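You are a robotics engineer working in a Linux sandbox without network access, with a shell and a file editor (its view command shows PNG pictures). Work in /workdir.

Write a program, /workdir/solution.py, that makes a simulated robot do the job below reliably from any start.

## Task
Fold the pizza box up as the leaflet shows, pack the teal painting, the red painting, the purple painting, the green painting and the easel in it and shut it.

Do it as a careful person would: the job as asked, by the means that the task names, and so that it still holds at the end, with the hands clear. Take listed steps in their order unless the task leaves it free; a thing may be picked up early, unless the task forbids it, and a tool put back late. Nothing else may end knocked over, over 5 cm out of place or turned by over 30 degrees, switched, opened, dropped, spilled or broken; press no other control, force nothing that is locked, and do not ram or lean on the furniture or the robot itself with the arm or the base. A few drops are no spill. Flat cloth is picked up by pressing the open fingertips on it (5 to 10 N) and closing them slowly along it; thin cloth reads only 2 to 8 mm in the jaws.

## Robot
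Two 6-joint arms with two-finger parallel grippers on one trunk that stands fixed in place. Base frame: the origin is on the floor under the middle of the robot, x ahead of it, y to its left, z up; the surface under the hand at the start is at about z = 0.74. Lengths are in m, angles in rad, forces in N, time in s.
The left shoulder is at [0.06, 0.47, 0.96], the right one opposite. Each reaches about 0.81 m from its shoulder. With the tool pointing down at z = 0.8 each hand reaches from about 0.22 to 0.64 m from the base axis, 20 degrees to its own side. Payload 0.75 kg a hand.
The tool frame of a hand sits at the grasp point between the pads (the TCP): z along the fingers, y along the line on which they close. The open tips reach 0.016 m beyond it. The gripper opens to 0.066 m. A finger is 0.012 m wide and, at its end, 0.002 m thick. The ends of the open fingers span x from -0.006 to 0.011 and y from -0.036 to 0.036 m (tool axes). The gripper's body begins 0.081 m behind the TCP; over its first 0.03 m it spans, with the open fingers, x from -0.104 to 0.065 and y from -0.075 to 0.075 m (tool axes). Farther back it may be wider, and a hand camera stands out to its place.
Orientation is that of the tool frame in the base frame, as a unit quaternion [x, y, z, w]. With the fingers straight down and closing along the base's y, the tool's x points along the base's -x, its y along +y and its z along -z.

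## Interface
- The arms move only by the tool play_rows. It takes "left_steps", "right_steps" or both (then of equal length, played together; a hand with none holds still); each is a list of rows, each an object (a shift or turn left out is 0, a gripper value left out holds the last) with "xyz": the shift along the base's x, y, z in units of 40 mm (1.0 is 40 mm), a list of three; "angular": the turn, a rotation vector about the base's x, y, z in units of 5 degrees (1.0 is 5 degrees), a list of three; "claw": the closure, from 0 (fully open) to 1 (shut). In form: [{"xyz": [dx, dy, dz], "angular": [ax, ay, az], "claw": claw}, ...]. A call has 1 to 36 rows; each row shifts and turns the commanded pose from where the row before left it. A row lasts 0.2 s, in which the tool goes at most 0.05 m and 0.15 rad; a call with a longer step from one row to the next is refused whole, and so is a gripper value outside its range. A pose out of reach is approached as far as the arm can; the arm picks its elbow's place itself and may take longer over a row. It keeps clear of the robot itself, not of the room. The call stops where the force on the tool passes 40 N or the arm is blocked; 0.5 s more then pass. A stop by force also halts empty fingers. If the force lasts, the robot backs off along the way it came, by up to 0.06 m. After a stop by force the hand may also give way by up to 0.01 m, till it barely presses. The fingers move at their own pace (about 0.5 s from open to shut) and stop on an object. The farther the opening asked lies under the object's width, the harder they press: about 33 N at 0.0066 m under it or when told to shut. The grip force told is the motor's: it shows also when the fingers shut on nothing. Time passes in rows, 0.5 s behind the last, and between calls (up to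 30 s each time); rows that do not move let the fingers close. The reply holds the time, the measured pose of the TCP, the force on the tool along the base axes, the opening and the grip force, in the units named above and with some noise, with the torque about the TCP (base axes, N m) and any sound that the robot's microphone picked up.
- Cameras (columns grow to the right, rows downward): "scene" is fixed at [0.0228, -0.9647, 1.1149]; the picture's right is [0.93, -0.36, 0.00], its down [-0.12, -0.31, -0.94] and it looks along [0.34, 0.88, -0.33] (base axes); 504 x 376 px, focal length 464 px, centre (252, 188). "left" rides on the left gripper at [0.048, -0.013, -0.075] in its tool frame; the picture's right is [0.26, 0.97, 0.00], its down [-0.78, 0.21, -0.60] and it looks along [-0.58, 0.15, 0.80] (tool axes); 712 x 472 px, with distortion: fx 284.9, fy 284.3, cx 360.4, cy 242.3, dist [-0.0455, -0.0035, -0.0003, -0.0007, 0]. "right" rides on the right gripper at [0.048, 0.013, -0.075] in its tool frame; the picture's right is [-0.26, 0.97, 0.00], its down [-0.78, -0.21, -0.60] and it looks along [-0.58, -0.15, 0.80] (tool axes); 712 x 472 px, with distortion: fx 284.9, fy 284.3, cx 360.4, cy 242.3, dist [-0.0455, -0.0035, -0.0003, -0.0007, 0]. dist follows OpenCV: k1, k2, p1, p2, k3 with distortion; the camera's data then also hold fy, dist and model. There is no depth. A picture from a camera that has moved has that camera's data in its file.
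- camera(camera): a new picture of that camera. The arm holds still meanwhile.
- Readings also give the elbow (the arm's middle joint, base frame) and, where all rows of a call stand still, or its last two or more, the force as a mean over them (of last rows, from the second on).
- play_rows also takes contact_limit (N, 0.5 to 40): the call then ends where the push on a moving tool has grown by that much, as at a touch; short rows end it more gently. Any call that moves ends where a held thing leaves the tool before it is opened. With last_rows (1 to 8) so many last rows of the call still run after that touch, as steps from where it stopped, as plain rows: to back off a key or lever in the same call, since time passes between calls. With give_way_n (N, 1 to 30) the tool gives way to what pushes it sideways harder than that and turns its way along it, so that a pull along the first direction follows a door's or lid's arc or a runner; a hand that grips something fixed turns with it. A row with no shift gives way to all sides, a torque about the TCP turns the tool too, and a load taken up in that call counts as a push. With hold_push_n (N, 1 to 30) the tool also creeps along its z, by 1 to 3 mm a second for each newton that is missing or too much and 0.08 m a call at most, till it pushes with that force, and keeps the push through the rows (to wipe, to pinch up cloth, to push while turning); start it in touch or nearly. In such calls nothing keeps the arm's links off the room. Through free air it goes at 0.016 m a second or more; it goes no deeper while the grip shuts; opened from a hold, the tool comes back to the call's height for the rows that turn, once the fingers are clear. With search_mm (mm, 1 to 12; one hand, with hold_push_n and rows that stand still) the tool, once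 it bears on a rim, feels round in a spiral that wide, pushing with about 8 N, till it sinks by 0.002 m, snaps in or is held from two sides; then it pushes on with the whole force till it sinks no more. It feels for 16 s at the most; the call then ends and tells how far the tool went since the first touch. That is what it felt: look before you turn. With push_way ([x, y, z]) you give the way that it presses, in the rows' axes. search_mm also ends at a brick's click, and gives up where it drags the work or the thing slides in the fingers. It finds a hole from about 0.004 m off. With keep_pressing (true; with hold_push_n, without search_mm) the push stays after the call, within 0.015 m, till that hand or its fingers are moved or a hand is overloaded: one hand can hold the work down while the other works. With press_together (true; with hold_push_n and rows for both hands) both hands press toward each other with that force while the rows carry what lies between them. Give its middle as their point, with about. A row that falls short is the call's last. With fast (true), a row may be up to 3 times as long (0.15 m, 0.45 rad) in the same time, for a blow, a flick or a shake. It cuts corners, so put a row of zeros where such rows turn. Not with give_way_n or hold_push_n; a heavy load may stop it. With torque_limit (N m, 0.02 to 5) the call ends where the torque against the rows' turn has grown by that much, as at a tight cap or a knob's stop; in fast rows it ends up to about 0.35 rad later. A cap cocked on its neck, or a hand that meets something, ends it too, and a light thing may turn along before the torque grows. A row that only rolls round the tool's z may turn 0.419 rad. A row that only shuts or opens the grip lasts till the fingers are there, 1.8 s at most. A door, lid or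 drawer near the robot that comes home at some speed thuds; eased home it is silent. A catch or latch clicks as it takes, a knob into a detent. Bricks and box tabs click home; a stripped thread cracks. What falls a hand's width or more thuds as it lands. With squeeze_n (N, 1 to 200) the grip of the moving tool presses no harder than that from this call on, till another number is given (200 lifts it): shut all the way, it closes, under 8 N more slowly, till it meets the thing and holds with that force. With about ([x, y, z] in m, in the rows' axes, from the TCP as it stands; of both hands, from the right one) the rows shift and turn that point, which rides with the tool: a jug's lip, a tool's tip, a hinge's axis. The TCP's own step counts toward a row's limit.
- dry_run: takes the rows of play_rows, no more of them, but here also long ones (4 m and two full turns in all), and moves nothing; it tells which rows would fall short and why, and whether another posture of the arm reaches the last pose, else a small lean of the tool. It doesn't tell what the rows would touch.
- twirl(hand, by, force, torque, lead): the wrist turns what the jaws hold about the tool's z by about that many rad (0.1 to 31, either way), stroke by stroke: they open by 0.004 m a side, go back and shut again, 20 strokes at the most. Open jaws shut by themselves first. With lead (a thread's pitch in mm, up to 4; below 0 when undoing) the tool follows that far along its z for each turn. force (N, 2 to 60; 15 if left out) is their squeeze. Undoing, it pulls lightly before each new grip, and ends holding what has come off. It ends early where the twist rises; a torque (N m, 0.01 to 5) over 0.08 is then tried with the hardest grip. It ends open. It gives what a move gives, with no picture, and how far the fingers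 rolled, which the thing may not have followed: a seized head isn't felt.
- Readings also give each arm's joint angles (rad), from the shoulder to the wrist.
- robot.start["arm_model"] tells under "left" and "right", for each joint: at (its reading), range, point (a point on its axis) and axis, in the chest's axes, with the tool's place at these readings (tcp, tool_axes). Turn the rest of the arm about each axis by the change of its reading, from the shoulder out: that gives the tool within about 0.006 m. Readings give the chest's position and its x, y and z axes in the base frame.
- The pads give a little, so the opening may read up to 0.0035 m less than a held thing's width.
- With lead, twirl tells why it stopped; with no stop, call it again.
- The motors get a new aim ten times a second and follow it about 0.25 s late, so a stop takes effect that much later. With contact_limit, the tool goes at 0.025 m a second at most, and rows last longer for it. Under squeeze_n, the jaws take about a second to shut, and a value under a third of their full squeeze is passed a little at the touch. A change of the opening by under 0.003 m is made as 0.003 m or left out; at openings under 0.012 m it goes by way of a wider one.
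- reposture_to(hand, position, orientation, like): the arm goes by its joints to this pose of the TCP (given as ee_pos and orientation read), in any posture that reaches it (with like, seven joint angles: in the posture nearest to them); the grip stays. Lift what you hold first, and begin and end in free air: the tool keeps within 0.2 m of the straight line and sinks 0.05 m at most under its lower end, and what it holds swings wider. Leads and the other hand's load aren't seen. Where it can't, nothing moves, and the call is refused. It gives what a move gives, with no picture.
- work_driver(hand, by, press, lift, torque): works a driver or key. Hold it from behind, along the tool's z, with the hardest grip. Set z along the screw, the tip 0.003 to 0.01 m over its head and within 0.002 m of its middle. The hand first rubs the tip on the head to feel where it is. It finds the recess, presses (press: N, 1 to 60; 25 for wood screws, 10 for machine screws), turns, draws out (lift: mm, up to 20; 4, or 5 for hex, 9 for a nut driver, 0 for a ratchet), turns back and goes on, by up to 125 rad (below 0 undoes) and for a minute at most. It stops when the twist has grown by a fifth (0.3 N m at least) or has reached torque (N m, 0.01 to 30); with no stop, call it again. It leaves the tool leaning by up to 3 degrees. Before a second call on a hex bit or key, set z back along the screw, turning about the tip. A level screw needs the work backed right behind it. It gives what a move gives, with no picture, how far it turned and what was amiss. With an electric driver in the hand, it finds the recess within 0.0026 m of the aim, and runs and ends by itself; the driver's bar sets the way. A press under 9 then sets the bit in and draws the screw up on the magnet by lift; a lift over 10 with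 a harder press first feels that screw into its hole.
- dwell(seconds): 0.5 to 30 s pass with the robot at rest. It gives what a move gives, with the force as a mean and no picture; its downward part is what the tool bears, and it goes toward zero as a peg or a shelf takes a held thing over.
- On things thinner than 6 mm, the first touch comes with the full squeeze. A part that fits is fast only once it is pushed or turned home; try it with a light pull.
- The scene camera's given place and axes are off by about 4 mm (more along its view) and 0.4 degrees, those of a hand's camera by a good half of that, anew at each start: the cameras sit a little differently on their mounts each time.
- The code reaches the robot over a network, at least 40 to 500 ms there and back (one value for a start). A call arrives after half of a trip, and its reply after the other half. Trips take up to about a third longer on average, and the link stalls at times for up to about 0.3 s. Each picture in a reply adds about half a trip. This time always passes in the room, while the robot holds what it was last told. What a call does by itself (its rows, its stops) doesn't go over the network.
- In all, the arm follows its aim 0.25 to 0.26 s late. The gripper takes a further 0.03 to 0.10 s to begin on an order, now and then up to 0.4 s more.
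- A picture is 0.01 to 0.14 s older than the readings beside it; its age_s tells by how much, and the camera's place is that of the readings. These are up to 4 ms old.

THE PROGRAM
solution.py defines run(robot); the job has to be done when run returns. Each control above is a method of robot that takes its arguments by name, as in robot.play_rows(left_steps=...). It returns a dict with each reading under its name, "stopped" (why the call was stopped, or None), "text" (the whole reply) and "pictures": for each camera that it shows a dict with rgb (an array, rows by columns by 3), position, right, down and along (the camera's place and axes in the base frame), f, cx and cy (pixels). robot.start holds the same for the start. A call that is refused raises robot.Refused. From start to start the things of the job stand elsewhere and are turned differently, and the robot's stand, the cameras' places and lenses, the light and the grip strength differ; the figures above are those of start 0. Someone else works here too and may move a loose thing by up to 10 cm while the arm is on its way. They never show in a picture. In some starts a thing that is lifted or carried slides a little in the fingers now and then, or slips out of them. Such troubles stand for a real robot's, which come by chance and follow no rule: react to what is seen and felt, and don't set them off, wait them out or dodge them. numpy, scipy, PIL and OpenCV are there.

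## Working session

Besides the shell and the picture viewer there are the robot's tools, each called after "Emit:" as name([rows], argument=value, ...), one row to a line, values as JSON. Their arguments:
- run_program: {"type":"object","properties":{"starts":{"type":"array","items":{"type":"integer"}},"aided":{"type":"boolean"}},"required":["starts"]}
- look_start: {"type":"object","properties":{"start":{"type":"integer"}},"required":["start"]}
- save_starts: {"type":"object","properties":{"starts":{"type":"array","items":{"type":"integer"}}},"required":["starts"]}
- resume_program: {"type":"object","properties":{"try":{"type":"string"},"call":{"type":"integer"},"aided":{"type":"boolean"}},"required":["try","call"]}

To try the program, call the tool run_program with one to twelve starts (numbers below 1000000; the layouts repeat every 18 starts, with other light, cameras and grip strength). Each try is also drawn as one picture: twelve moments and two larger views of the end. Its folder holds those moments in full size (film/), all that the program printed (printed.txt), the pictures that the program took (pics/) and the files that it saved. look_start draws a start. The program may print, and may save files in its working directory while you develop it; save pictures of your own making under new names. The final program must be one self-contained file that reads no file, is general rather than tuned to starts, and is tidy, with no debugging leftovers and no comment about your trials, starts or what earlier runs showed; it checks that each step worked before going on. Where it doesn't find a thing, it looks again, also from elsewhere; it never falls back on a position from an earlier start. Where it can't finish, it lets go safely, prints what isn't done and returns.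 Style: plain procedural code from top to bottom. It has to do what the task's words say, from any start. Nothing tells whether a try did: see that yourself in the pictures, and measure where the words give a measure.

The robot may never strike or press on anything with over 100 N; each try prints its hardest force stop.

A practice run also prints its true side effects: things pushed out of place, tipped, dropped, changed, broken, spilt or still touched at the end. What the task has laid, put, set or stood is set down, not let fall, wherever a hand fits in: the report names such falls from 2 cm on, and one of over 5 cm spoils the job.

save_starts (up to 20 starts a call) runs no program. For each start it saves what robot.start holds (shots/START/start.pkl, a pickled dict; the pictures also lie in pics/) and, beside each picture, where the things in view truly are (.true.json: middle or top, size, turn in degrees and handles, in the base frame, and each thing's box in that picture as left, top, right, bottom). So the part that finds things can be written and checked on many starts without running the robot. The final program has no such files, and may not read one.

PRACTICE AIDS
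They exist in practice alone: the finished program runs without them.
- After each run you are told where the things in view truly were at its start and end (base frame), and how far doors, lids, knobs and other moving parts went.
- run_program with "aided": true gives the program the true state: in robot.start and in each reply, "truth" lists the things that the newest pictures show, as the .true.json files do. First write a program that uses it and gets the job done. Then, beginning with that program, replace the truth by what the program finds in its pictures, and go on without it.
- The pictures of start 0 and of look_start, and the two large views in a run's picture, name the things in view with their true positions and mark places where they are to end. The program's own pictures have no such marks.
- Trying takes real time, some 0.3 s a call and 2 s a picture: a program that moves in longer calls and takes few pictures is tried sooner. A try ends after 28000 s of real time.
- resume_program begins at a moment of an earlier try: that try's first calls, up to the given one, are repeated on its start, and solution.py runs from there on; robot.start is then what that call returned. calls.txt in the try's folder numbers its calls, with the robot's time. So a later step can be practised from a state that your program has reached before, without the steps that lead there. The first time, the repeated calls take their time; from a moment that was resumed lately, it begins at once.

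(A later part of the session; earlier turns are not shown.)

```bash
cd /workdir && cat src/h_find.py && cat src/dev.py
```

```text
# ---------------------------------------------------------------- finding the paintings and the easel

def bar(a, b, width, low, high):
    """The corners of a level bar from a to b (mm)."""
    aside = width / 2 * unit([a[1] - b[1], b[0] - a[0]])
    return np.array([[*(end + side * aside), z] for end in np.array([a, b]) for side in (-1, 1) for z in (low, high)]) / 1000


def painting(hues, slot):
    return SimpleNamespace(bars=[bar((0, -25), (0, 25), 50, 0, 16)], hues=hues, period=90, grip=0.0, slot=slot)


# Each thing: its shape, its hues, the turn after which it looks the same, where along its y it is gripped
# across its x, and its place in the box (mm).
THINGS = {"teal painting": painting((150, 228), (57, -35)), "red painting": painting((-10, 58), (0, -35)),
          "purple painting": painting((240, 352), (-57, -35)), "green painting": painting((62, 150), (-48, 31)),
          "easel": SimpleNamespace(bars=[bar((-20, -42), (-7, 38), 6, 4, 10), bar((20, -42), (7, 38), 6, 4, 10),
                                         bar((-26, -22), (26, -22), 9, 10, 18), bar((-13, 22), (13, 22), 8, 10, 14),
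                                         bar((0, -38), (0, 32), 6, 0, 5)], hues=(-5, 45), period=360, grip=-0.022, slot=(35, 31))}


def evidence(view, name, on_table=False):
    """For each pixel: 1 if it has a thing's colour, and not that of the table, the board or the card; below 0 if it has
    another; 0 if glare or the fingers hide it. On the bare table, any brown counts for the easel."""
    tint = np.log((view.smooth[..., :2] + 6) / (view.smooth[..., 1:] + 6))
    grey = np.median(np.vstack([tint[(np.abs(view.warmth) < 0.06) & (view.hidden == 0)], [[-0.02, -0.04]] * 2000]), axis=0)
    woody = (np.abs(tint - grey - [0.19, 0.28]) < [0.07, 0.08]).all(axis=2)
    wood = np.median(np.vstack([tint[woody], [grey + [0.19, 0.28]] * 5000]), axis=0)
    hue = cv2.cvtColor(view.smooth / 255, cv2.COLOR_RGB2HSV)[..., 0]
    low, high = THINGS[name].hues
    if name == "easel":
        redder = tint[..., 0] - wood[0]
        strength = np.minimum((redder + (0.04 if on_table else -0.04)) / 0.07, (0.45 - redder) / 0.1)
    else:
        between = np.clip((tint - grey) @ (wood - grey) / np.sum((wood - grey) ** 2), 0, 1.15)
        strength = (np.linalg.norm(tint - grey - between[..., None] * (wood - grey), axis=2) - 0.1) / (0.25 if low < 0 else 0.12)
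    glare = (view.smooth.min(axis=2) > 205) | ((view.rgb.max(axis=2) > 250) & (view.smooth.min(axis=2) > 170))
    share = np.clip(strength, 0, 1) * ((hue - low) % 360 < high - low) * (view.light > 20) * ~glare
    return np.maximum((share - 0.25) / 0.75, np.where((view.hidden > 0) | glare, 0, -1))


def match_thing(view, name, colour, near, reach, cell, yaws):
    """The best match of a thing's outline, as seen at near (x, y, height of its foot), within reach of there:
    score, x, y and yaw."""
    half, steps = int(0.075 / cell), np.arange(-int(reach / cell) - int(0.075 / cell), int(reach / cell) + int(0.075 / cell) + 1)
    level, eye = near[2] + 0.012, view.pos - near - 0.012 * EZ
    votes, best = top_down(view, colour, near[0] + cell * steps, near[1] + cell * steps, level), (-np.inf,)
    if name != "easel":
        votes = cv2.morphologyEx(votes, cv2.MORPH_CLOSE, np.ones((1 + 2 * int(0.004 / cell),) * 2))
    for yaw in yaws:
        shape = np.zeros((2 * half + 1,) * 2, np.uint8)
        for corners in THINGS[name].bars:
            corners = corners @ turn(EZ, yaw).T - 0.012 * EZ
            flat = eye[:2] + (corners[:, :2] - eye[:2]) * eye[2] / (eye[2] - corners[:, 2:])
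            cv2.fillConvexPoly(shape, cv2.convexHull(np.round(16 * (flat[:, ::-1] / cell + half)).astype(np.int32)), 1, shift=4)
        around = cv2.dilate(shape, np.ones((1 + 2 * int(0.007 / cell),) * 2)) - shape
        score = (cv2.matchTemplate(votes, shape.astype(np.float32), cv2.TM_CCORR)
                 - cv2.matchTemplate(np.maximum(votes, 0), around.astype(np.float32), cv2.TM_CCORR)) / shape.sum()
        spot = np.unravel_index(score.argmax(), score.shape)
        best = max(best, (score.max(), *(near[:2] + cell * steps[half + np.array(spot)]), yaw))
    return best


def box_coordinates(job, point):
    """x and y of a point in the box frame, in mm."""
    return 1000 * (np.asarray(point)[:2] - job.place[:2]) @ turn(EZ, job.place[2])[:2, :2]


def support(job, point):
    """The point below this one on the board, the box's floor or the table."""
    height = BOARD[2] if off_board(job, np.asarray(point)) < 0 else CARD if np.abs(box_coordinates(job, point)).max() < 96 else 0
    return np.r_[point[:2], TABLE + height]


def find_thing(job, view, name, near, reach):
    """Where a picture shows a thing within reach of a point: its foot and yaw, and the score of the match."""
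    period = THINGS[name].period
    _, x, y, yaw = match_thing(view, name, evidence(view, name), np.r_[near[:2], TABLE + 0.006], reach, 0.003,
                               np.radians(np.arange(0, period, 10)))
    colour = evidence(view, name, support(job, (x, y))[2] == TABLE and off_board(job, np.array([x, y])) > 0.04)
    yaws = np.radians(np.arange(0, period, 6))
    for reach, cell in ((0.02, 0.0015), (0.005, 0.0007)):
        foot = support(job, (x, y))
        score, x, y, yaw = match_thing(view, name, colour, foot, reach, cell, yaws)
        yaws = yaw + np.radians(np.arange(-6, 7))
    return SimpleNamespace(foot=np.r_[x, y, foot[2]], yaw=yaw, score=score)


def find_things(job, names):
    """Looks over the table, from more and more places, until these things have been seen well."""
    best = {}
    for number, (hand, x, y) in enumerate((("left", 0.38, 0.1), ("left", 0.38, 0.3), ("left", 0.52, 0.2), ("left", 0.27, 0.05),
                                           ("left", 0.27, 0.35), ("right", 0.3, -0.15), ("right", 0.42, -0.1), ("right", 0.3, -0.4))):
        park(job, other_hand(hand))
        view = view_from(job, hand, pose([x, y, 1.0], DOWN, JAW))
        for name in names:
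            thing = find_thing(job, view, name, (x + 0.08, y), 0.3)
            if thing.score > max(best[name].score if name in best else 0, 0.4):
                best[name] = thing
        if len(best) == len(names) and (min(thing.score for thing in best.values()) > 0.65 or number > 1):
            job.things.update(best)
            for name in names: tell_thing(job, name, "found")
            return
    raise Failed("not found: the " + ", the ".join(name for name in names if name not in best))


def see_thing(job, hand, name, reach):
    """Measures a thing anew from where the hand is; tells how far it is from where it was thought to be."""
    old = job.things[name]
    thing = find_thing(job, look(job, hand), name, old.foot, reach)
    if thing.score < 0.35:
        print("not seen", name, thing.score)
        return np.inf
    period = np.radians(THINGS[name].period)
    turned = (thing.yaw - old.yaw + period / 2) % period - period / 2
    thing.yaw, job.things[name] = old.yaw + turned, thing
    tell_thing(job, name, "seen")
    return np.linalg.norm(thing.foot - old.foot) + 0.05 * abs(turned)


# ---------------------------------------------------------------- dev helpers
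import pickle, base64, time
np.set_printoptions(suppress=True, precision=1, linewidth=220)
NAMES = {"front wall": "front", "wall top": "top", "inner wall": "inner", "back wall": "back", "lid": "lid", "lid flap": "flap"}
for _a, _b in (("left", "far"), ("right", "near")):
    for _c, _d in (("side", "side"), ("front ear", "front ear"), ("back ear", "back ear"), ("lid wing", "wing")):
        NAMES[_a + " " + _c] = _b + " " + _d
DEV = SimpleNamespace(until=1e99, stops=0, max_stops=1, calls=0, log=[], truth={}, fresh={}, views=[], job=None)

def note_truth(reply):
    if "truth" in reply:
        DEV.fresh = {t["name"]: t for t in reply["truth"]}
        DEV.truth.update(DEV.fresh)

def true_place():
    b = DEV.truth["pizza box"]
    return np.r_[b["centre"][:2], np.radians(b["yaw"] % 360 - 180)]

def true_folds():
    return {NAMES[n[10:]]: t["now"] for n, t in DEV.fresh.items() if "now" in t}

def tstr():
    if "pizza box" not in DEV.truth: return ""
    b = DEV.truth["pizza box"]
    sh = lambda n: "".join(w[0] for w in n.split()) if " " in n else n
    return "box %.0f %.0f %.0f yaw %.0f tilt %s | " % (*(np.array(b["centre"]) * 1e3), b["yaw"] % 360 - 180, b["tilt"]) + " ".join("%s=%.0f" % (sh(n), v) for n, v in sorted(true_folds().items()) if abs(v) > 0.5)

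def wrap(robot):
    def mk(name):
        def call(**kw):
            if time.time() > DEV.until: print("FAILED real time", DEV.calls); raise SystemExit
            r = getattr(robot, name)(**kw)
            DEV.calls += 1
            note_truth(r)
            if r.get("stopped"):
                print("  STOP", DEV.calls, r["stopped"][:90]); DEV.stops += "held thing" not in r["stopped"]
                if DEV.stops > DEV.max_stops: raise SystemExit
            for line in r["text"].split("\n"):
                if name != "dry_run" and any(w in line.lower() for w in ("sound","hear","short","click","micro","thud","crack","snap")): print("  TXT", DEV.calls, line[:200])
            DEV.log.append((DEV.calls, name, {k: v for k, v in r.items() if k not in ("pictures", "text", "truth")},
                            {h: (a.command, a.side.copy(), a.lag.copy()) for h, a in DEV.job.arms.items()} if DEV.job else None))
            return r
        return call
    note_truth(robot.start)
    return SimpleNamespace(start=robot.start, Refused=robot.Refused, **{n: mk(n) for n in ("play_rows", "camera", "dwell", "dry_run", "reposture_to")})

def checkpoint(job, name):
    auto_ck(job)
    print("CHECKPOINT", name, "call", DEV.calls, "t %.0f" % job.reply["time_s"], tstr())

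def restore(robot):
    d, DEV.calls, tr = pickle.loads(base64.b64decode(CK))
    DEV.truth = {**tr, **DEV.truth}
    job = SimpleNamespace(**{"clicked": False, "edge": 0.25, "things": {}, "gains": dict.fromkeys(("left","right","scene"), np.ones(3,np.float32)), **d}, robot=robot, matches=[])
    if "left_ee_pos" in robot.start: take_reply(job, robot.start)
    DEV.job = job
    for a in job.arms.values():
        if not hasattr(a, "anchor"): a.aim = a.anchor = None
    return job

DEV.cks = {}
def auto_ck(job):
    DEV.cks[DEV.calls] = pickle.dumps(({k: v for k, v in vars(job).items() if k not in ("robot", "reply", "matches", "views")}, DEV.calls, DEV.truth))
_play = play
def play(job, *a, **k):
    DEV.job = job
    r = _play(job, *a, **k); auto_ck(job)
    return r

def dump():
    pickle.dump(DEV.cks, open("cks.pkl", "wb"))
    pickle.dump(DEV.log, open("log.pkl", "wb"))
    pickle.dump(DEV.views, open("views.pkl", "wb"))

def tipbox(job, hand):
    p, r = true_pose(job.arms[hand]); R, t = box_frame(job.place)
    return R.T @ (p + TIP * r[:, 2] - t) * 1e3

def say(job, tag, hand="right"):
    a = job.arms[hand]
    print(DEV.calls, tag, "tip", tipbox(job, hand), "op %.1f" % (a.opening * 1e3), "F", box_frame(job.place)[0].T @ a.force, tstr())

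_look = look
def look(job, camera):
    v = _look(job, camera); auto_ck(job)
    DEV.views.append(dict(call=DEV.calls, gains=job.gains[camera], camera=camera, rgb=v.rgb, lens=v.lens, dist=v.dist, pos=v.pos, rot=v.rot, truth=dict(DEV.truth), fresh=list(DEV.fresh),
                          place=getattr(job, "place", None), folds=dict(getattr(job, "folds", {})), hands={h: (*true_pose(a), a.opening) for h, a in job.arms.items()}))
    return v

def relocate_flat(job, h, target=(0,0,0)):
    v = look(job, h); m = match_blank(v, job.place, sure=True)
    def f(x):
        R, t = box_frame(x); return ((project(v, m.local @ R.T + t)[0] - m.target) * m.normals).sum(axis=1)
    job.place = least_squares(f, job.place, x_scale=[1, 1, 5]).x
def leanof(job,h,out,up):
    r=true_pose(job.arms[h])[1]; return np.degrees(np.arctan2(r[:,2]@out,-r[:,2]@up))
def tips(job,h):
    p, r = true_pose(job.arms[h]); R, t = box_frame(job.place); o=job.arms[h].opening
    return [R.T @ (p + r@[TIP_X,s*o/2,TIP] - t) * 1e3 for s in (-1,1)]
def say2(job,tag,h='right'):
    a=job.arms[h]; t=tips(job,h)
    print(DEV.calls, tag, t[0], t[1], "op %.1f gf %.1f" % (a.opening * 1e3, job.reply[h+'_finger_force']), "F", box_frame(job.place)[0].T @ a.force, tstr().replace('tilt 0 ',''))

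def run(robot):
    try: experiment(restore(wrap(robot)) if CK else make_job(wrap(robot)))
    except (Failed, SystemExit) as e: print("FAILED", e)
    finally: dump()

def true_state(job):
    folds = dict(job.folds); folds.update({NAMES[n[10:]]: t["now"] for n, t in DEV.truth.items() if "now" in t})
    seen = [("floor" if n == "pizza box" else NAMES[n[10:]], t["centre"]) for n, t in DEV.fresh.items() if n == "pizza box" or "now" in t]
    names = {n for n, _ in seen} | {"floor"}
    def whole(n): return n == "floor" or (n in names and whole(PANELS[n].parent))
    seen = [(n, c) for n, c in seen if whole(n)]
    def f(x):
        fr = panel_frames(x, folds)
        return np.r_[np.concatenate([(fr[n][0] @ np.r_[(PANELS[n].outline.min(0) + PANELS[n].outline.max(0)) / 2, 0.0015] + fr[n][1])[:2] - c[:2] for n, c in seen] + [[]]), (x - true_place()) * [0.3, 0.3, 0.03]]
    return least_squares(f, true_place()).x, folds
def set_gauge(job):
    job.gauge = true_state(job)[0], np.array(job.place)
def gauged(job):
    (t0, c0), (t, folds) = job.gauge, true_state(job)
    return np.r_[c0[:2] + turn(EZ, c0[2] - t0[2])[:2, :2] @ (t[:2] - t0[:2]), t[2] + c0[2] - t0[2]], folds
def report(job, tag, fit, free):
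    if "pizza box" not in DEV.truth or not hasattr(job, "gauge"):
        print(DEV.calls, tag, fit.place * [1e3, 1e3, 57.3], "n%d s%.2f" % (fit.count, fit.share), {k: round(fit.folds[k]) for k in free or {}}); return
    place, folds = gauged(job); DEV.views[-1]["true"] = place, folds
    print(DEV.calls, tag, "%.0f %.0f y%.0f" % tuple(fit.place * [1e3, 1e3, 57.3]), "err", (fit.place - place) * [1e3, 1e3, 57.3], "n%d s%.2f d%.1f" % (fit.count, fit.share, fit.doubt[:2].max() * 1e3),
          " ".join("%s %.0f/%.0f" % ("".join(w[0] for w in k.split()), fit.folds[k], folds[k]) for k in free or {}))
def say2(job,tag,h='right'):
    a=job.arms[h]; p, r = true_pose(a); R, t = box_frame(gauged(job)[0] if "pizza box" in DEV.truth and hasattr(job, "gauge") else job.place)
    t=[R.T @ (p + r@[TIP_X,s*a.opening/2,TIP] - t) * 1e3 for s in (-1,1)]
    f=lambda v: " ".join("%.0f" % x for x in v[:2]) + " %.1f" % v[2]
    print(DEV.calls, tag, "[%s][%s] op%.0f gf%.0f F[%.0f %.0f %.0f]" % (f(t[0]), f(t[1]), a.opening * 1e3, job.reply[h+'_finger_force'], *(R.T @ a.force)), tstr().replace('tilt 0 ','').replace('box ',''))
TIP_X=0.004

def tstr():
    if "pizza box" not in DEV.truth: return ""
    b = DEV.truth["pizza box"]; f=dict.fromkeys(CREASES,0); f.update({NAMES[n[10:]]: t["now"] for n, t in DEV.truth.items() if "now" in t})
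    return "%.0f %.0f y%.0f t%s | " % (*(np.array(b["centre"][:2]) * 1e3), b["yaw"] % 360 - 180, b["tilt"]) + " ".join(
        k + ",".join("%.0f" % f[n] for n in names) for k, names in (("s",("far side","near side")),("fe",("far front ear","near front ear")),("be",("far back ear","near back ear")),("F",("front","top","inner")),("w",("far wing","near wing","flap")),("L",("back","lid"))) if any(abs(f[n])>0.5 for n in names) and not (k in ("s","fe","F") and f["inner"]>85 and abs(f["top"]-90)<3))

def tell(job,tag,left,right):
    place,f=gauged(job); j=moved(job,place); L=job.arms['left']; Rr=job.arms['right']; R=box_frame(place)[0]
    c=fingertip(j,'left',left[0]); a=f['back']+f['lid']; d=c-on_lid(f['back'],f['lid'],0.174); B=fingertip(j,'right',right[0])
    e=on_lid(f['back'],f['lid'],0.174)+0.0407*ray(180-a-f['flap'])
    print(DEV.calls,tag,'b%.0f a%.0f f%.0f rho%.0f gap%.1f'%(f['back'],a,f['flap'],1e3*d@ray(180-a-f['flap']),1e3*d@ray(270-a-f['flap'])-1.5),'c',c*1e3,'e',e*1e3,'B',B*1e3,'FL',(R.T@L.force)[1:],'FR',(R.T@Rr.force)[1:],'box',1e3*(place-job.place)[:2],'t',DEV.truth['pizza box']['tilt'])

_print = print
def print(*a, **k):
    if DEV.job is None and __name__ in ("solution",) and not DEV.calls: return _print(*a, **k)
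    with open("dev.txt", "a") as f: _print(*a, file=f)
    if a and str(a[0]).startswith("FAILED") or len(a) > 1 and a[0] == "CHECKPOINT" and a[1] in ("back", "end", "packed"): _print(*a)

def true_thing(job, name):
    t = DEV.truth[name]; (t0, c0) = job.gauge
    return np.r_[c0[:2] + turn(EZ, c0[2] - t0[2])[:2, :2] @ (np.array(t["centre"][:2]) - t0[:2]), t["foot_top_z"][0]], t["yaw"], t["tilt"]
def tell_thing(job, name, tag):
    th = job.things[name]; s = ""
    if name in DEV.truth and hasattr(job, "gauge"):
        p, yaw, tilt = true_thing(job, name); s = "err %s y%.0f tilt %s" % ((th.foot - p) * 1e3, (np.degrees(th.yaw) - yaw + 45) % 90 - 45, tilt)
    print(DEV.calls, tag, name[:5], th.foot * 1e3, "y%.0f s%.2f" % (np.degrees(th.yaw), th.score), "box", box_coordinates(job, th.foot), s)
def say_grip(job, hand, name, tag):
    a = job.arms[hand]; p, r = true_pose(a)
    print(DEV.calls, tag, hand, "tip", (p + tip_lever(r, 0, 0)) * 1e3, "op %.1f" % (a.opening * 1e3), "F", a.force, "t %.0f" % job.reply["time_s"])

DEV.aborts=0
def force_abort(job, stage):
    if DEV.aborts and stage[0]==162:
        DEV.aborts-=1; print("FORCED ABORT"); return True
    return False
```

```bash
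cd /workdir && cat src/i_pack.py && cat src/c_survey.py
```

```text
# ---------------------------------------------------------------- packing

def gripping(name, thing, hold, height=0.0, opening=JAW):
    """The pose with the jaws across a thing. hold: the hand's heading from the thing's yaw, and its lean back."""
    rot = turn(EZ, thing.yaw) @ deg(EZ, hold[0]) @ deg(EY, -hold[1]) @ DOWN
    return by_finger(thing.foot + turn(EZ, thing.yaw) @ [0, THINGS[name].grip, 0.005 + height], rot, 0, opening)


def lying(foot, heading, hold):
    """A thing as it lies when a hand with this heading has set it down."""
    return SimpleNamespace(foot=foot, yaw=np.radians(heading - hold[0]))


def corners_of(name, thing):
    return np.vstack(THINGS[name].bars) @ turn(EZ, thing.yaw).T + thing.foot


def clearance(job, name, points):
    """How far points stay from the other things, seen from above."""
    gaps = [1.0]
    for other, thing in job.things.items():
        if other != name:
            size = np.abs(np.vstack(THINGS[other].bars)[:, :2]).max(axis=0)
            beyond = np.abs((points - thing.foot)[:, :2] @ turn(EZ, thing.yaw)[:2, :2]) - size
            gaps.append((np.linalg.norm(np.maximum(beyond, 0), axis=1) + np.minimum(beyond.max(axis=1), 0)).min())
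    return min(gaps)


def fingers_at(point):
    """Points on the outside of the open fingers' ends."""
    return point.pos + np.array([(x, side * y, z) for x in (-0.004, 0.012) for side in (-1, 1)
                                 for y, z in ((0.035, TIP), (0.04, 0))]) @ point.rot.T


def carrying_path(job, name, thing, goal, hold):
    """The poses by which a thing is carried: low over the others, and higher only over the box's walls."""
    start, end = (gripping(name, place, hold, 0, 0.0) for place in (thing, goal))
    ground, path = start.pos[2] - thing.foot[2] + TABLE, [start]
    for point in [start] + between(start, end, 0.015):
        beside = np.abs(box_coordinates(job, point.pos)).max() / 1000 - 0.15
        path.append(pose([*point.pos[:2], ground + np.interp(beside, [0.01, 0.06], [0.066, 0.04])], point.rot, 0.0))
    return path + [gripping(name, goal, hold, 0.022, 0.0)]


def holds_for(job, hand, name, thing, tilts):
    """The holds by which a hand can reach a thing without touching the others."""
    holds = [(twist, tilt) for tilt in tilts for twist in ((90, 270) if name == "easel" else (0, 90, 180, 270))]
    return [hold for hold in holds if clearance(job, name, fingers_at(gripping(name, thing, hold))) > 0.001
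            and ease_of(job.arms[hand], [gripping(name, thing, hold, 0.05), gripping(name, thing, hold)]) > 0.03]


def way_room(job, hand, name, thing, goal, hold):
    return ease_of(job.arms[hand], carrying_path(job, name, thing, goal, hold)[::3] + [gripping(name, goal, hold)])


def slot_of(job, name, hold):
    return lying(in_box(job, *THINGS[name].slot, 3), np.degrees(job.place[2]), hold)


def way_to_box(job, name, thing):
    """The hold by which the right hand can take a thing to its place in the box, or None."""
    for hold in holds_for(job, "right", name, thing, (0, 12, 24)):
        if way_room(job, "right", name, thing, slot_of(job, name, hold), hold) > 0.03:
            return hold
    return None


def free_spots(job, name):
    """Level places between the arms where a thing can be set down, the handiest first."""
    radius, spots = (0.058 if name == "easel" else 0.046), []
    for point in np.mgrid[0.26:0.47:0.015, -0.04:0.17:0.015, 0:1].reshape(3, -1).T:
        gap = min(clearance(job, name, point[None]), np.abs(box_coordinates(job, point)).max() / 1000 - 0.115) - radius
        if gap > 0 and point[0] > job.edge + 0.04 and not -0.025 < off_board(job, point) < radius + 0.004:
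            far = max(np.linalg.norm((point - arm.points[1])[:2]) for arm in job.arms.values())
            spots.append((far - 2 * min(gap, 0.015) + max(0.305 - point[0], 0), *point))
    return [support(job, spot[1:]) for spot in sorted(spots)]


def plan_for(job, name):
    """The next move of a thing, as hand, hold and goal: into the box, or by the left hand to within the right one's reach."""
    thing = job.things[name]
    hold = way_to_box(job, name, thing)
    if hold:
        return "right", hold, slot_of(job, name, hold)
    holds = holds_for(job, "left", name, thing, (0, 12, 24, 33, 42, -12, -24))
    for spot in free_spots(job, name)[:12:2]:
        for hold in holds[:4]:
            for heading in (-70, -90, -45, -115, 0):
                goal = lying(spot, heading, hold)
                if way_room(job, "left", name, thing, goal, hold) > 0.03 and way_to_box(job, name, goal):
                    return "left", hold, goal
    return None


def hover(job, hand, name, hold):
    """The highest pose over a thing, up to 0.1 m, that the arm can reach."""
    options = [gripping(name, job.things[name], hold, height) for height in (0.1, 0.08, 0.05)]
    return next((option for option in options if ease_of(job.arms[hand], [option]) > 0.03), options[-1])


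def take(job, hand, name, hold):
    """Looks at a thing from far and from near, and grips it unless it has moved; tells if it is held."""
    arm = job.arms[hand]
    park(job, other_hand(hand))
    swing(job, hand, hover(job, hand, name, hold))
    shift = see_thing(job, hand, name, 0.14)
    if shift < 0.02:
        move(job, hand, gripping(name, job.things[name], hold, 0.03), step=0.012)
        shift = see_thing(job, hand, name, 0.14)
    if shift > 0.02:
        move(job, hand, pose(true_pose(arm)[0] + 0.02 * EZ, true_pose(arm)[1]))
        if shift == np.inf:
            find_things(job, [name])
        return False
    thing = job.things[name]
    move(job, hand, gripping(name, thing, hold, 0.017), step=0.006)
    settle(job, hand, gripping(name, thing, hold, 0.017))
    if move(job, hand, gripping(name, thing, hold), step=0.005, free=False):
        play(job, {hand: [gripping(name, thing, hold, 0, 0.0)] * 7}, free=False, squeeze_n=20)
    say_grip(job, hand, name, "grip")
    if 0.034 < arm.opening < 0.058:
        return True
    release(job, hand, JAW)
    return False


def release(job, hand, opening):
    """Opens the jaws where they are, and lifts the hand if it is low."""
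    pos, rot = true_pose(job.arms[hand])
    play(job, {hand: [pose(pos, rot, opening)] * 4}, free=False, squeeze_n=200)
    if pos[2] < TABLE + 0.055:
        move(job, hand, pose(pos + 0.022 * EZ, rot, opening), step=0.006)
        move(job, hand, pose(pos + 0.045 * EZ, rot, opening), step=0.012)


def set_down(job, hand, name, hold, goal):
    """Carries the held thing to its goal and sets it down; tells if it got there. If the hand is stopped on its way,
    the thing is put back; if it slips out, it is looked for."""
    arm, thing = job.arms[hand], job.things[name]
    path = carrying_path(job, name, thing, goal, hold)
    path = path_through(job, hand, path[1:2], 0.007) + path[2:-1] + between(*path[-2:], 0.009, ease=True)
    arrived = play(job, {hand: path}, carrying=True) and play(job, {hand: path[-1:] * 2}, carrying=True)
    if arm.opening < 0.03 or "held thing left" in (job.reply["stopped"] or ""):
        print("SLIPPED", name)
        release(job, hand, JAW)
        find_things(job, [name])
        return False
    if not arrived:
        goal = thing
        move(job, hand, gripping(name, goal, hold, 0.05, 0.0), step=0.012, carrying=True)
    move(job, hand, gripping(name, goal, hold, -0.002, 0.0), step=0.004, free=False, carrying=True)
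    say_grip(job, hand, name, "down")
    job.things[name], arrived = goal, arrived and arm.opening > 0.03
    release(job, hand, min(max(arm.opening, 0.048) + 0.009, JAW))
    return arrived


def is_packed(job, name):
    """Whether a thing lies on the box's floor, clear of where the lid's wings and flap go."""
    corners = np.array([box_coordinates(job, corner) for corner in corners_of(name, job.things[name])])
    return np.abs(corners[:, 0]).max() < 87 and -80 < corners[:, 1].min() and corners[:, 1].max() < 68


def left_to_pack(job, names):
    """Looks into the box from above, and tells which of these things do not lie in it as they should."""
    park(job, "left")
    locate(job, viewpoint(in_box(job, 20, 0, 0), 0.3, 0, 0, JAW))
    lost = [name for name in names if see_thing(job, "right", name, 0.14) == np.inf]
    if lost:
        find_things(job, lost)
    return [name for name in names if not is_packed(job, name)]


def pack_things(job):
    """Packs the things in the order of their list; one is left for later only while others are in its way."""
    find_things(job, list(THINGS))
    todo = list(THINGS)
    for _ in range(40):
        name, plan = next(((name, plan) for name in todo for plan in [plan_for(job, name)] if plan), (None, None))
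        if plan is None:
            break
        hand, hold, goal = plan
        print("--", name, hand, hold, goal.foot * 1e3, np.degrees(goal.yaw))
        if take(job, hand, name, hold) and set_down(job, hand, name, hold, goal) and hand == "right":
            out = left_to_pack(job, [other for other in THINGS if other == name or other not in todo])
            todo = [other for other in THINGS if other in out or other in todo and other != name]
        if not todo:
            return
    raise Failed("not packed: the " + ", the ".join(todo))


# ---------------------------------------------------------------- long moves

def other_hand(hand):
    return HANDS[hand == "left"]


def intrusion(arm, q, other, box):
    """How far (m) an arm is inside the margins around the other arm, the box, the table, the leaflet and the body."""
    middles, radii = balls_of(arm, q)
    radii = np.r_[0.04, radii[1:]]
    heights = middles[:, 2] - TABLE
    gaps = np.array([gap_between((middles, radii), other) - 0.02, gap_between((middles, radii), box),
                     (heights - radii).min() - 0.03, (middles[:10, 0] - radii[:10]).min() - BODY_X + 0.02,
                     np.maximum(0.85 * (LEAFLET_X - middles[:, 0]) + 0.5 * heights - radii, middles[:, 1] - 0.05).min()])
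    return np.maximum(0.02 - gaps, 0).sum()


def raised(arm, q, height):
    """The joints with the hand higher up, and drawn toward the shoulder as far as that takes."""
    pos, rot = chain(arm, q)[:2]
    for pull in (0, 0.4, 0.8, 1.5):
        joints, miss = solve_joints(arm, pos + height * (EZ - pull * unit((pos - arm.points[1]) * [1, 1, 0])), rot, q)
        if miss < 0.001 and joints[2] > 0.45:
            return joints
    return q


def joint_route(arm, stations):
    """Joint angles, a row apart, along straight lines through the stations."""
    route = []
    for a, b in zip(stations, stations[1:]):
        count = 1 + int(max(np.abs(b - a).max() / 0.11, np.linalg.norm(chain(arm, b)[0] - chain(arm, a)[0]) / 0.03))
        route += list(np.linspace(a, b, count + 1)[1:])
    last = route[-2] if len(route) > 1 else stations[0]
    return route[:-1] + [last + share * (route[-1] - last) for share in (0.6, 0.9, 1)]


def swing(job, hand, point):
    """A long move through free air, over whatever is in the way, and straight in the joints so that the wrist never flips."""
    arm = job.arms[hand]
    start, (end, miss) = true_joints(arm), solve_joints(arm, point.pos, point.rot, posture_for(arm, point.pos, point.rot))
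    if miss > 0.003:
        raise Failed("the %s arm cannot reach %s" % (hand, np.round(point.pos, 3)))
    box = np.zeros((1, 3)) if job.place is None else placed(SKIN, stacked_frames(job.place, job.folds))
    obstacles, routes = (balls_now(job, other_hand(hand)), (box, np.full(len(box), 0.005))), []
    for level in (0, 0.87, 0.92, 0.97, 1.03):
        ups = [raised(arm, q, level - chain(arm, q)[0][2]) if chain(arm, q)[0][2] < level else None for q in (start, end)]
        route = joint_route(arm, [start] + [q for q in ups if q is not None] + [end])
        routes.append((sum(intrusion(arm, q, *obstacles) + 0.0005 for q in route), route))
    route = min(routes, key=lambda option: option[0])[1]
    if not play(job, {hand: [pose(*chain(arm, q)[:2], point.opening) for q in route]}):
        raise Failed("the %s arm was stopped on its way" % hand)


# ---------------------------------------------------------------- finding the blank, calibrating

def make_job(robot):
    return SimpleNamespace(robot=robot, reply=robot.start, arms={hand: make_arm(robot.start, hand) for hand in HANDS},
                           folds=dict.fromkeys(CREASES, 0.0), matches=[], misfit=0.0, places=[], place=None, board=None,
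                           edge=None, clicked=False, things={}, gains={})


def in_box(job, *coordinates):
    """Base-frame point for box coordinates in mm."""
    rot, origin = box_frame(job.place)
    return origin + rot @ mm(*coordinates)


def viewpoint(target, distance, heading, pitch, opening=0.0, roll=0.0):
    """A pose whose camera sees the target above the fingertips. The tool is turned by heading about the
    vertical; at pitch 0 it points down, above 0 it points toward where the camera looks."""
    rot = deg(EZ, heading) @ deg(EY, -pitch) @ deg(EX, roll) @ DOWN
    return pose(target - rot @ (distance * unit([-0.3, 0, 0.95]) + [0.048, 0, -0.075]), rot, opening)


def park(job, hand):
    point = pose([0.33, 0.42 if hand == "left" else -0.42, 1.02], DOWN)
    if np.linalg.norm(true_pose(job.arms[hand])[0] - point.pos) > 0.02:
        swing(job, hand, point)


def view_from(job, hand, point):
    """Takes a picture from a viewpoint, which is drawn toward the middle of the arm's reach as far as need be."""
    arm = job.arms[hand]
    middle = np.array([0.4, 0.5 * arm.points[1][1], point.pos[2]])
    options = [pose(point.pos + share * (middle - point.pos), point.rot, point.opening) for share in np.linspace(0, 1, 21)]
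    swing(job, hand, max(options, key=lambda option: min(ease_of(arm, [option]), 0.1)))
    return look(job, hand)


def calibrate_from(job, hand, point):
    """Takes one picture of the flat blank for the calibration."""
    if ease_of(job.arms[hand], [point]) < -1.04:
        return False
    match = match_blank(view_from(job, hand, point), job.place, sure=sum(m.view.camera == hand for _, m in job.matches) >= 3)
    return match is not None and add_match(job, match)


def find_blank(job):
    views = []
    for x, y in ((0.36, -0.28), (0.36, -0.12), (0.36, -0.45), (0.44, -0.28)):
        views.append(view_from(job, "right", pose([x, y, 1.0], deg(EY, 12) @ DOWN, 0.0)))
        places = [place for _, place in search_flat(views, [panel.outline for panel in PANELS.values()])]
        reverse = next(place for place in places if np.cos(place[2] - places[0][2]) < 0)
        matches = [(match_blank(views[-1], place, sure=False), place) for place in (places[0], reverse)]
        match, place = max(matches, key=lambda option: option[0].count if option[0] else 0)
        if match and match.count > 150:
            job.places.append(place)
            if add_match(job, match):
                return
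    raise Failed("the flat box was not found")


def calibrate(job, hand, sights, wanted):
    """With the flat blank as the pattern, finds how an arm's readings are off."""
    for _ in range(2):
        good = 0
        for x, y, distance, heading, pitch, roll in sights:
            good += calibrate_from(job, hand, viewpoint(in_box(job, x, y, 0), distance, heading, pitch, roll=roll))
            if good == wanted:
                break
        if good >= 4:
            return
        park(job, "left")
        find_blank(job)
    raise Failed("the flat box could not be measured")


def find_board(job):
    views = []
    for x, y in ((0.37, 0.05), (0.42, 0.28), (0.3, 0.15), (0.5, 0.18)):
        views.append(view_from(job, "left", pose([x, y, 1.0], DOWN, JAW)))
        if len(views) > 1:
            score, job.board = search_flat(views, [BOARD[:2] * [[1, 1], [1, -1], [-1, -1], [-1, 1]] / 2],
                                           placed(SKIN, stacked_frames(job.place, job.folds)))[0]
            print("board", score, job.board * [1e3, 1e3, 57.3])
            if score > 0.5:
                return
    raise Failed("the board with the paintings was not found")


def table_edge(views):
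    """The x of the table's near edge: a step in brightness that runs along y. Unseen, it lies under the body."""
    xs, ys, steps = np.arange(0.15, 0.42, 0.003), np.arange(-0.45, 0.35, 0.004), []
    for view in views:
        plain = cv2.morphologyEx((brownness(view) > 0).astype(np.uint8), cv2.MORPH_OPEN, np.ones((15, 15))) + view.hidden == 0
        plain = cv2.erode(top_down(view, plain, xs, ys, TABLE), np.ones((7, 3))) > 0.99
        light = np.log(top_down(view, view.light, xs, ys, TABLE) + 10)
        steps.append(np.where(plain, np.roll(light, -2, axis=0) - np.roll(light, 2, axis=0), np.nan))
    steps = np.hstack(steps)[3:-3]
    score = (np.abs(steps) > 0.08).sum(axis=1) / (np.isfinite(steps).sum(axis=1) + 100)
    return xs[3 + score.argmax()] if score.max() > 0.35 else SHADE_X


def survey(job):
    """Finds the blank, the board and the table's edge, and calibrates both arms."""
    park(job, "left")
    find_blank(job)
    calibrate(job, "right", ((0, -40, 0.30, 60, 0, 0), (0, 60, 0.24, 100, 15, 0), (0, 100, 0.22, 40, 10, 20),
                             (0, 80, 0.22, 0, 25, 0), (0, 20, 0.24, -20, -15, -20), (0, -120, 0.24, -80, 10, 0),
                             (0, -220, 0.22, -120, -10, 0), (0, -200, 0.24, -30, 10, 20), (0, 0, 0.26, 150, -15, 0)), 9)
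    park(job, "right")
    calibrate(job, "left", ((0, 100, 0.3, -60, 10, 0), (0, 120, 0.24, -100, 20, 0), (0, 120, 0.22, -20, 10, -25),
                            (0, 130, 0.22, -70, 35, 0), (0, 150, 0.24, -130, 10, 20), (0, 150, 0.22, 20, 0, -30),
                            (0, 130, 0.24, -55, 42, 0), (0, 150, 0.26, -90, 35, -10), (0, 150, 0.26, -30, 30, -30),
                            (0, 150, 0.26, -110, 30, 25), (0, 160, 0.3, -70, 25, 0)), 7)
    find_board(job)
    park(job, "left")
    job.edge = table_edge([match.view for _, match in job.matches])
    print("edge", job.edge)


def off_board(job, points):
    """How far points lie outside the board's outline (below 0: on the board)."""
    beyond = np.abs((points[..., :2] - job.board[:2]) @ turn(EZ, job.board[2])[:2, :2]) - BOARD[:2] / 2
    return np.linalg.norm(np.maximum(beyond, 0), axis=-1) + np.minimum(beyond.max(axis=-1), 0)


# ---------------------------------------------------------------- measuring the box

def best_fit(job, views, places, guesses, free):
    fits = [fit_box(views, place, {**job.folds, **guess}, free, (32, 16, 8, 4, 3)) for place in places for guess in guesses]
    return max(fits, key=lambda fit: fit.score - 5 * sum(max(-3 - fit.folds[name], 0) for name in free))


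def adopt(job, fit):
    job.place, job.folds = fit.place, {name: max(angle, 0.0) for name, angle in fit.folds.items()}


def overview(job, guesses=({},), free=None, earlier=()):
    """Looks at the whole box from above, and searches for it if it is not where it was."""
    views = list(earlier)
    for x, y, heading in ((0, -70, 0), (0, -40, 60), (0, -120, -50), (60, 0, 20)):
        views.append(view_from(job, "right", viewpoint(in_box(job, x, y, 0), 0.36, heading, 0, JAW)))
        fit = best_fit(job, views, [job.place], guesses, free or {})
        if fit.share < 0.7:
            fit = best_fit(job, views, [job.place] + likely_places(views, job.place, job.folds), guesses, free or {})
        report(job, "overview", fit, free)
        if fit.share > 0.75 - 0.05 * len(views) and fit.count > 100:
            return adopt(job, fit)
    raise Failed("the box was not found")


def locate(job, hover, guesses=({},), free=None):
    """Measures the box from a pose close over the work, or else from high up. guesses are for the folds named in free."""
    swing(job, "right", hover)
    views = [look(job, "right")]
    fit = best_fit(job, views, [job.place], guesses, free or {})
    report(job, "locate", fit, free)
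    if fit.share > 0.85 and fit.count > 50 and fit.doubt[:2].max() < 0.002:
        return adopt(job, fit)
    overview(job, guesses, free, views)
```

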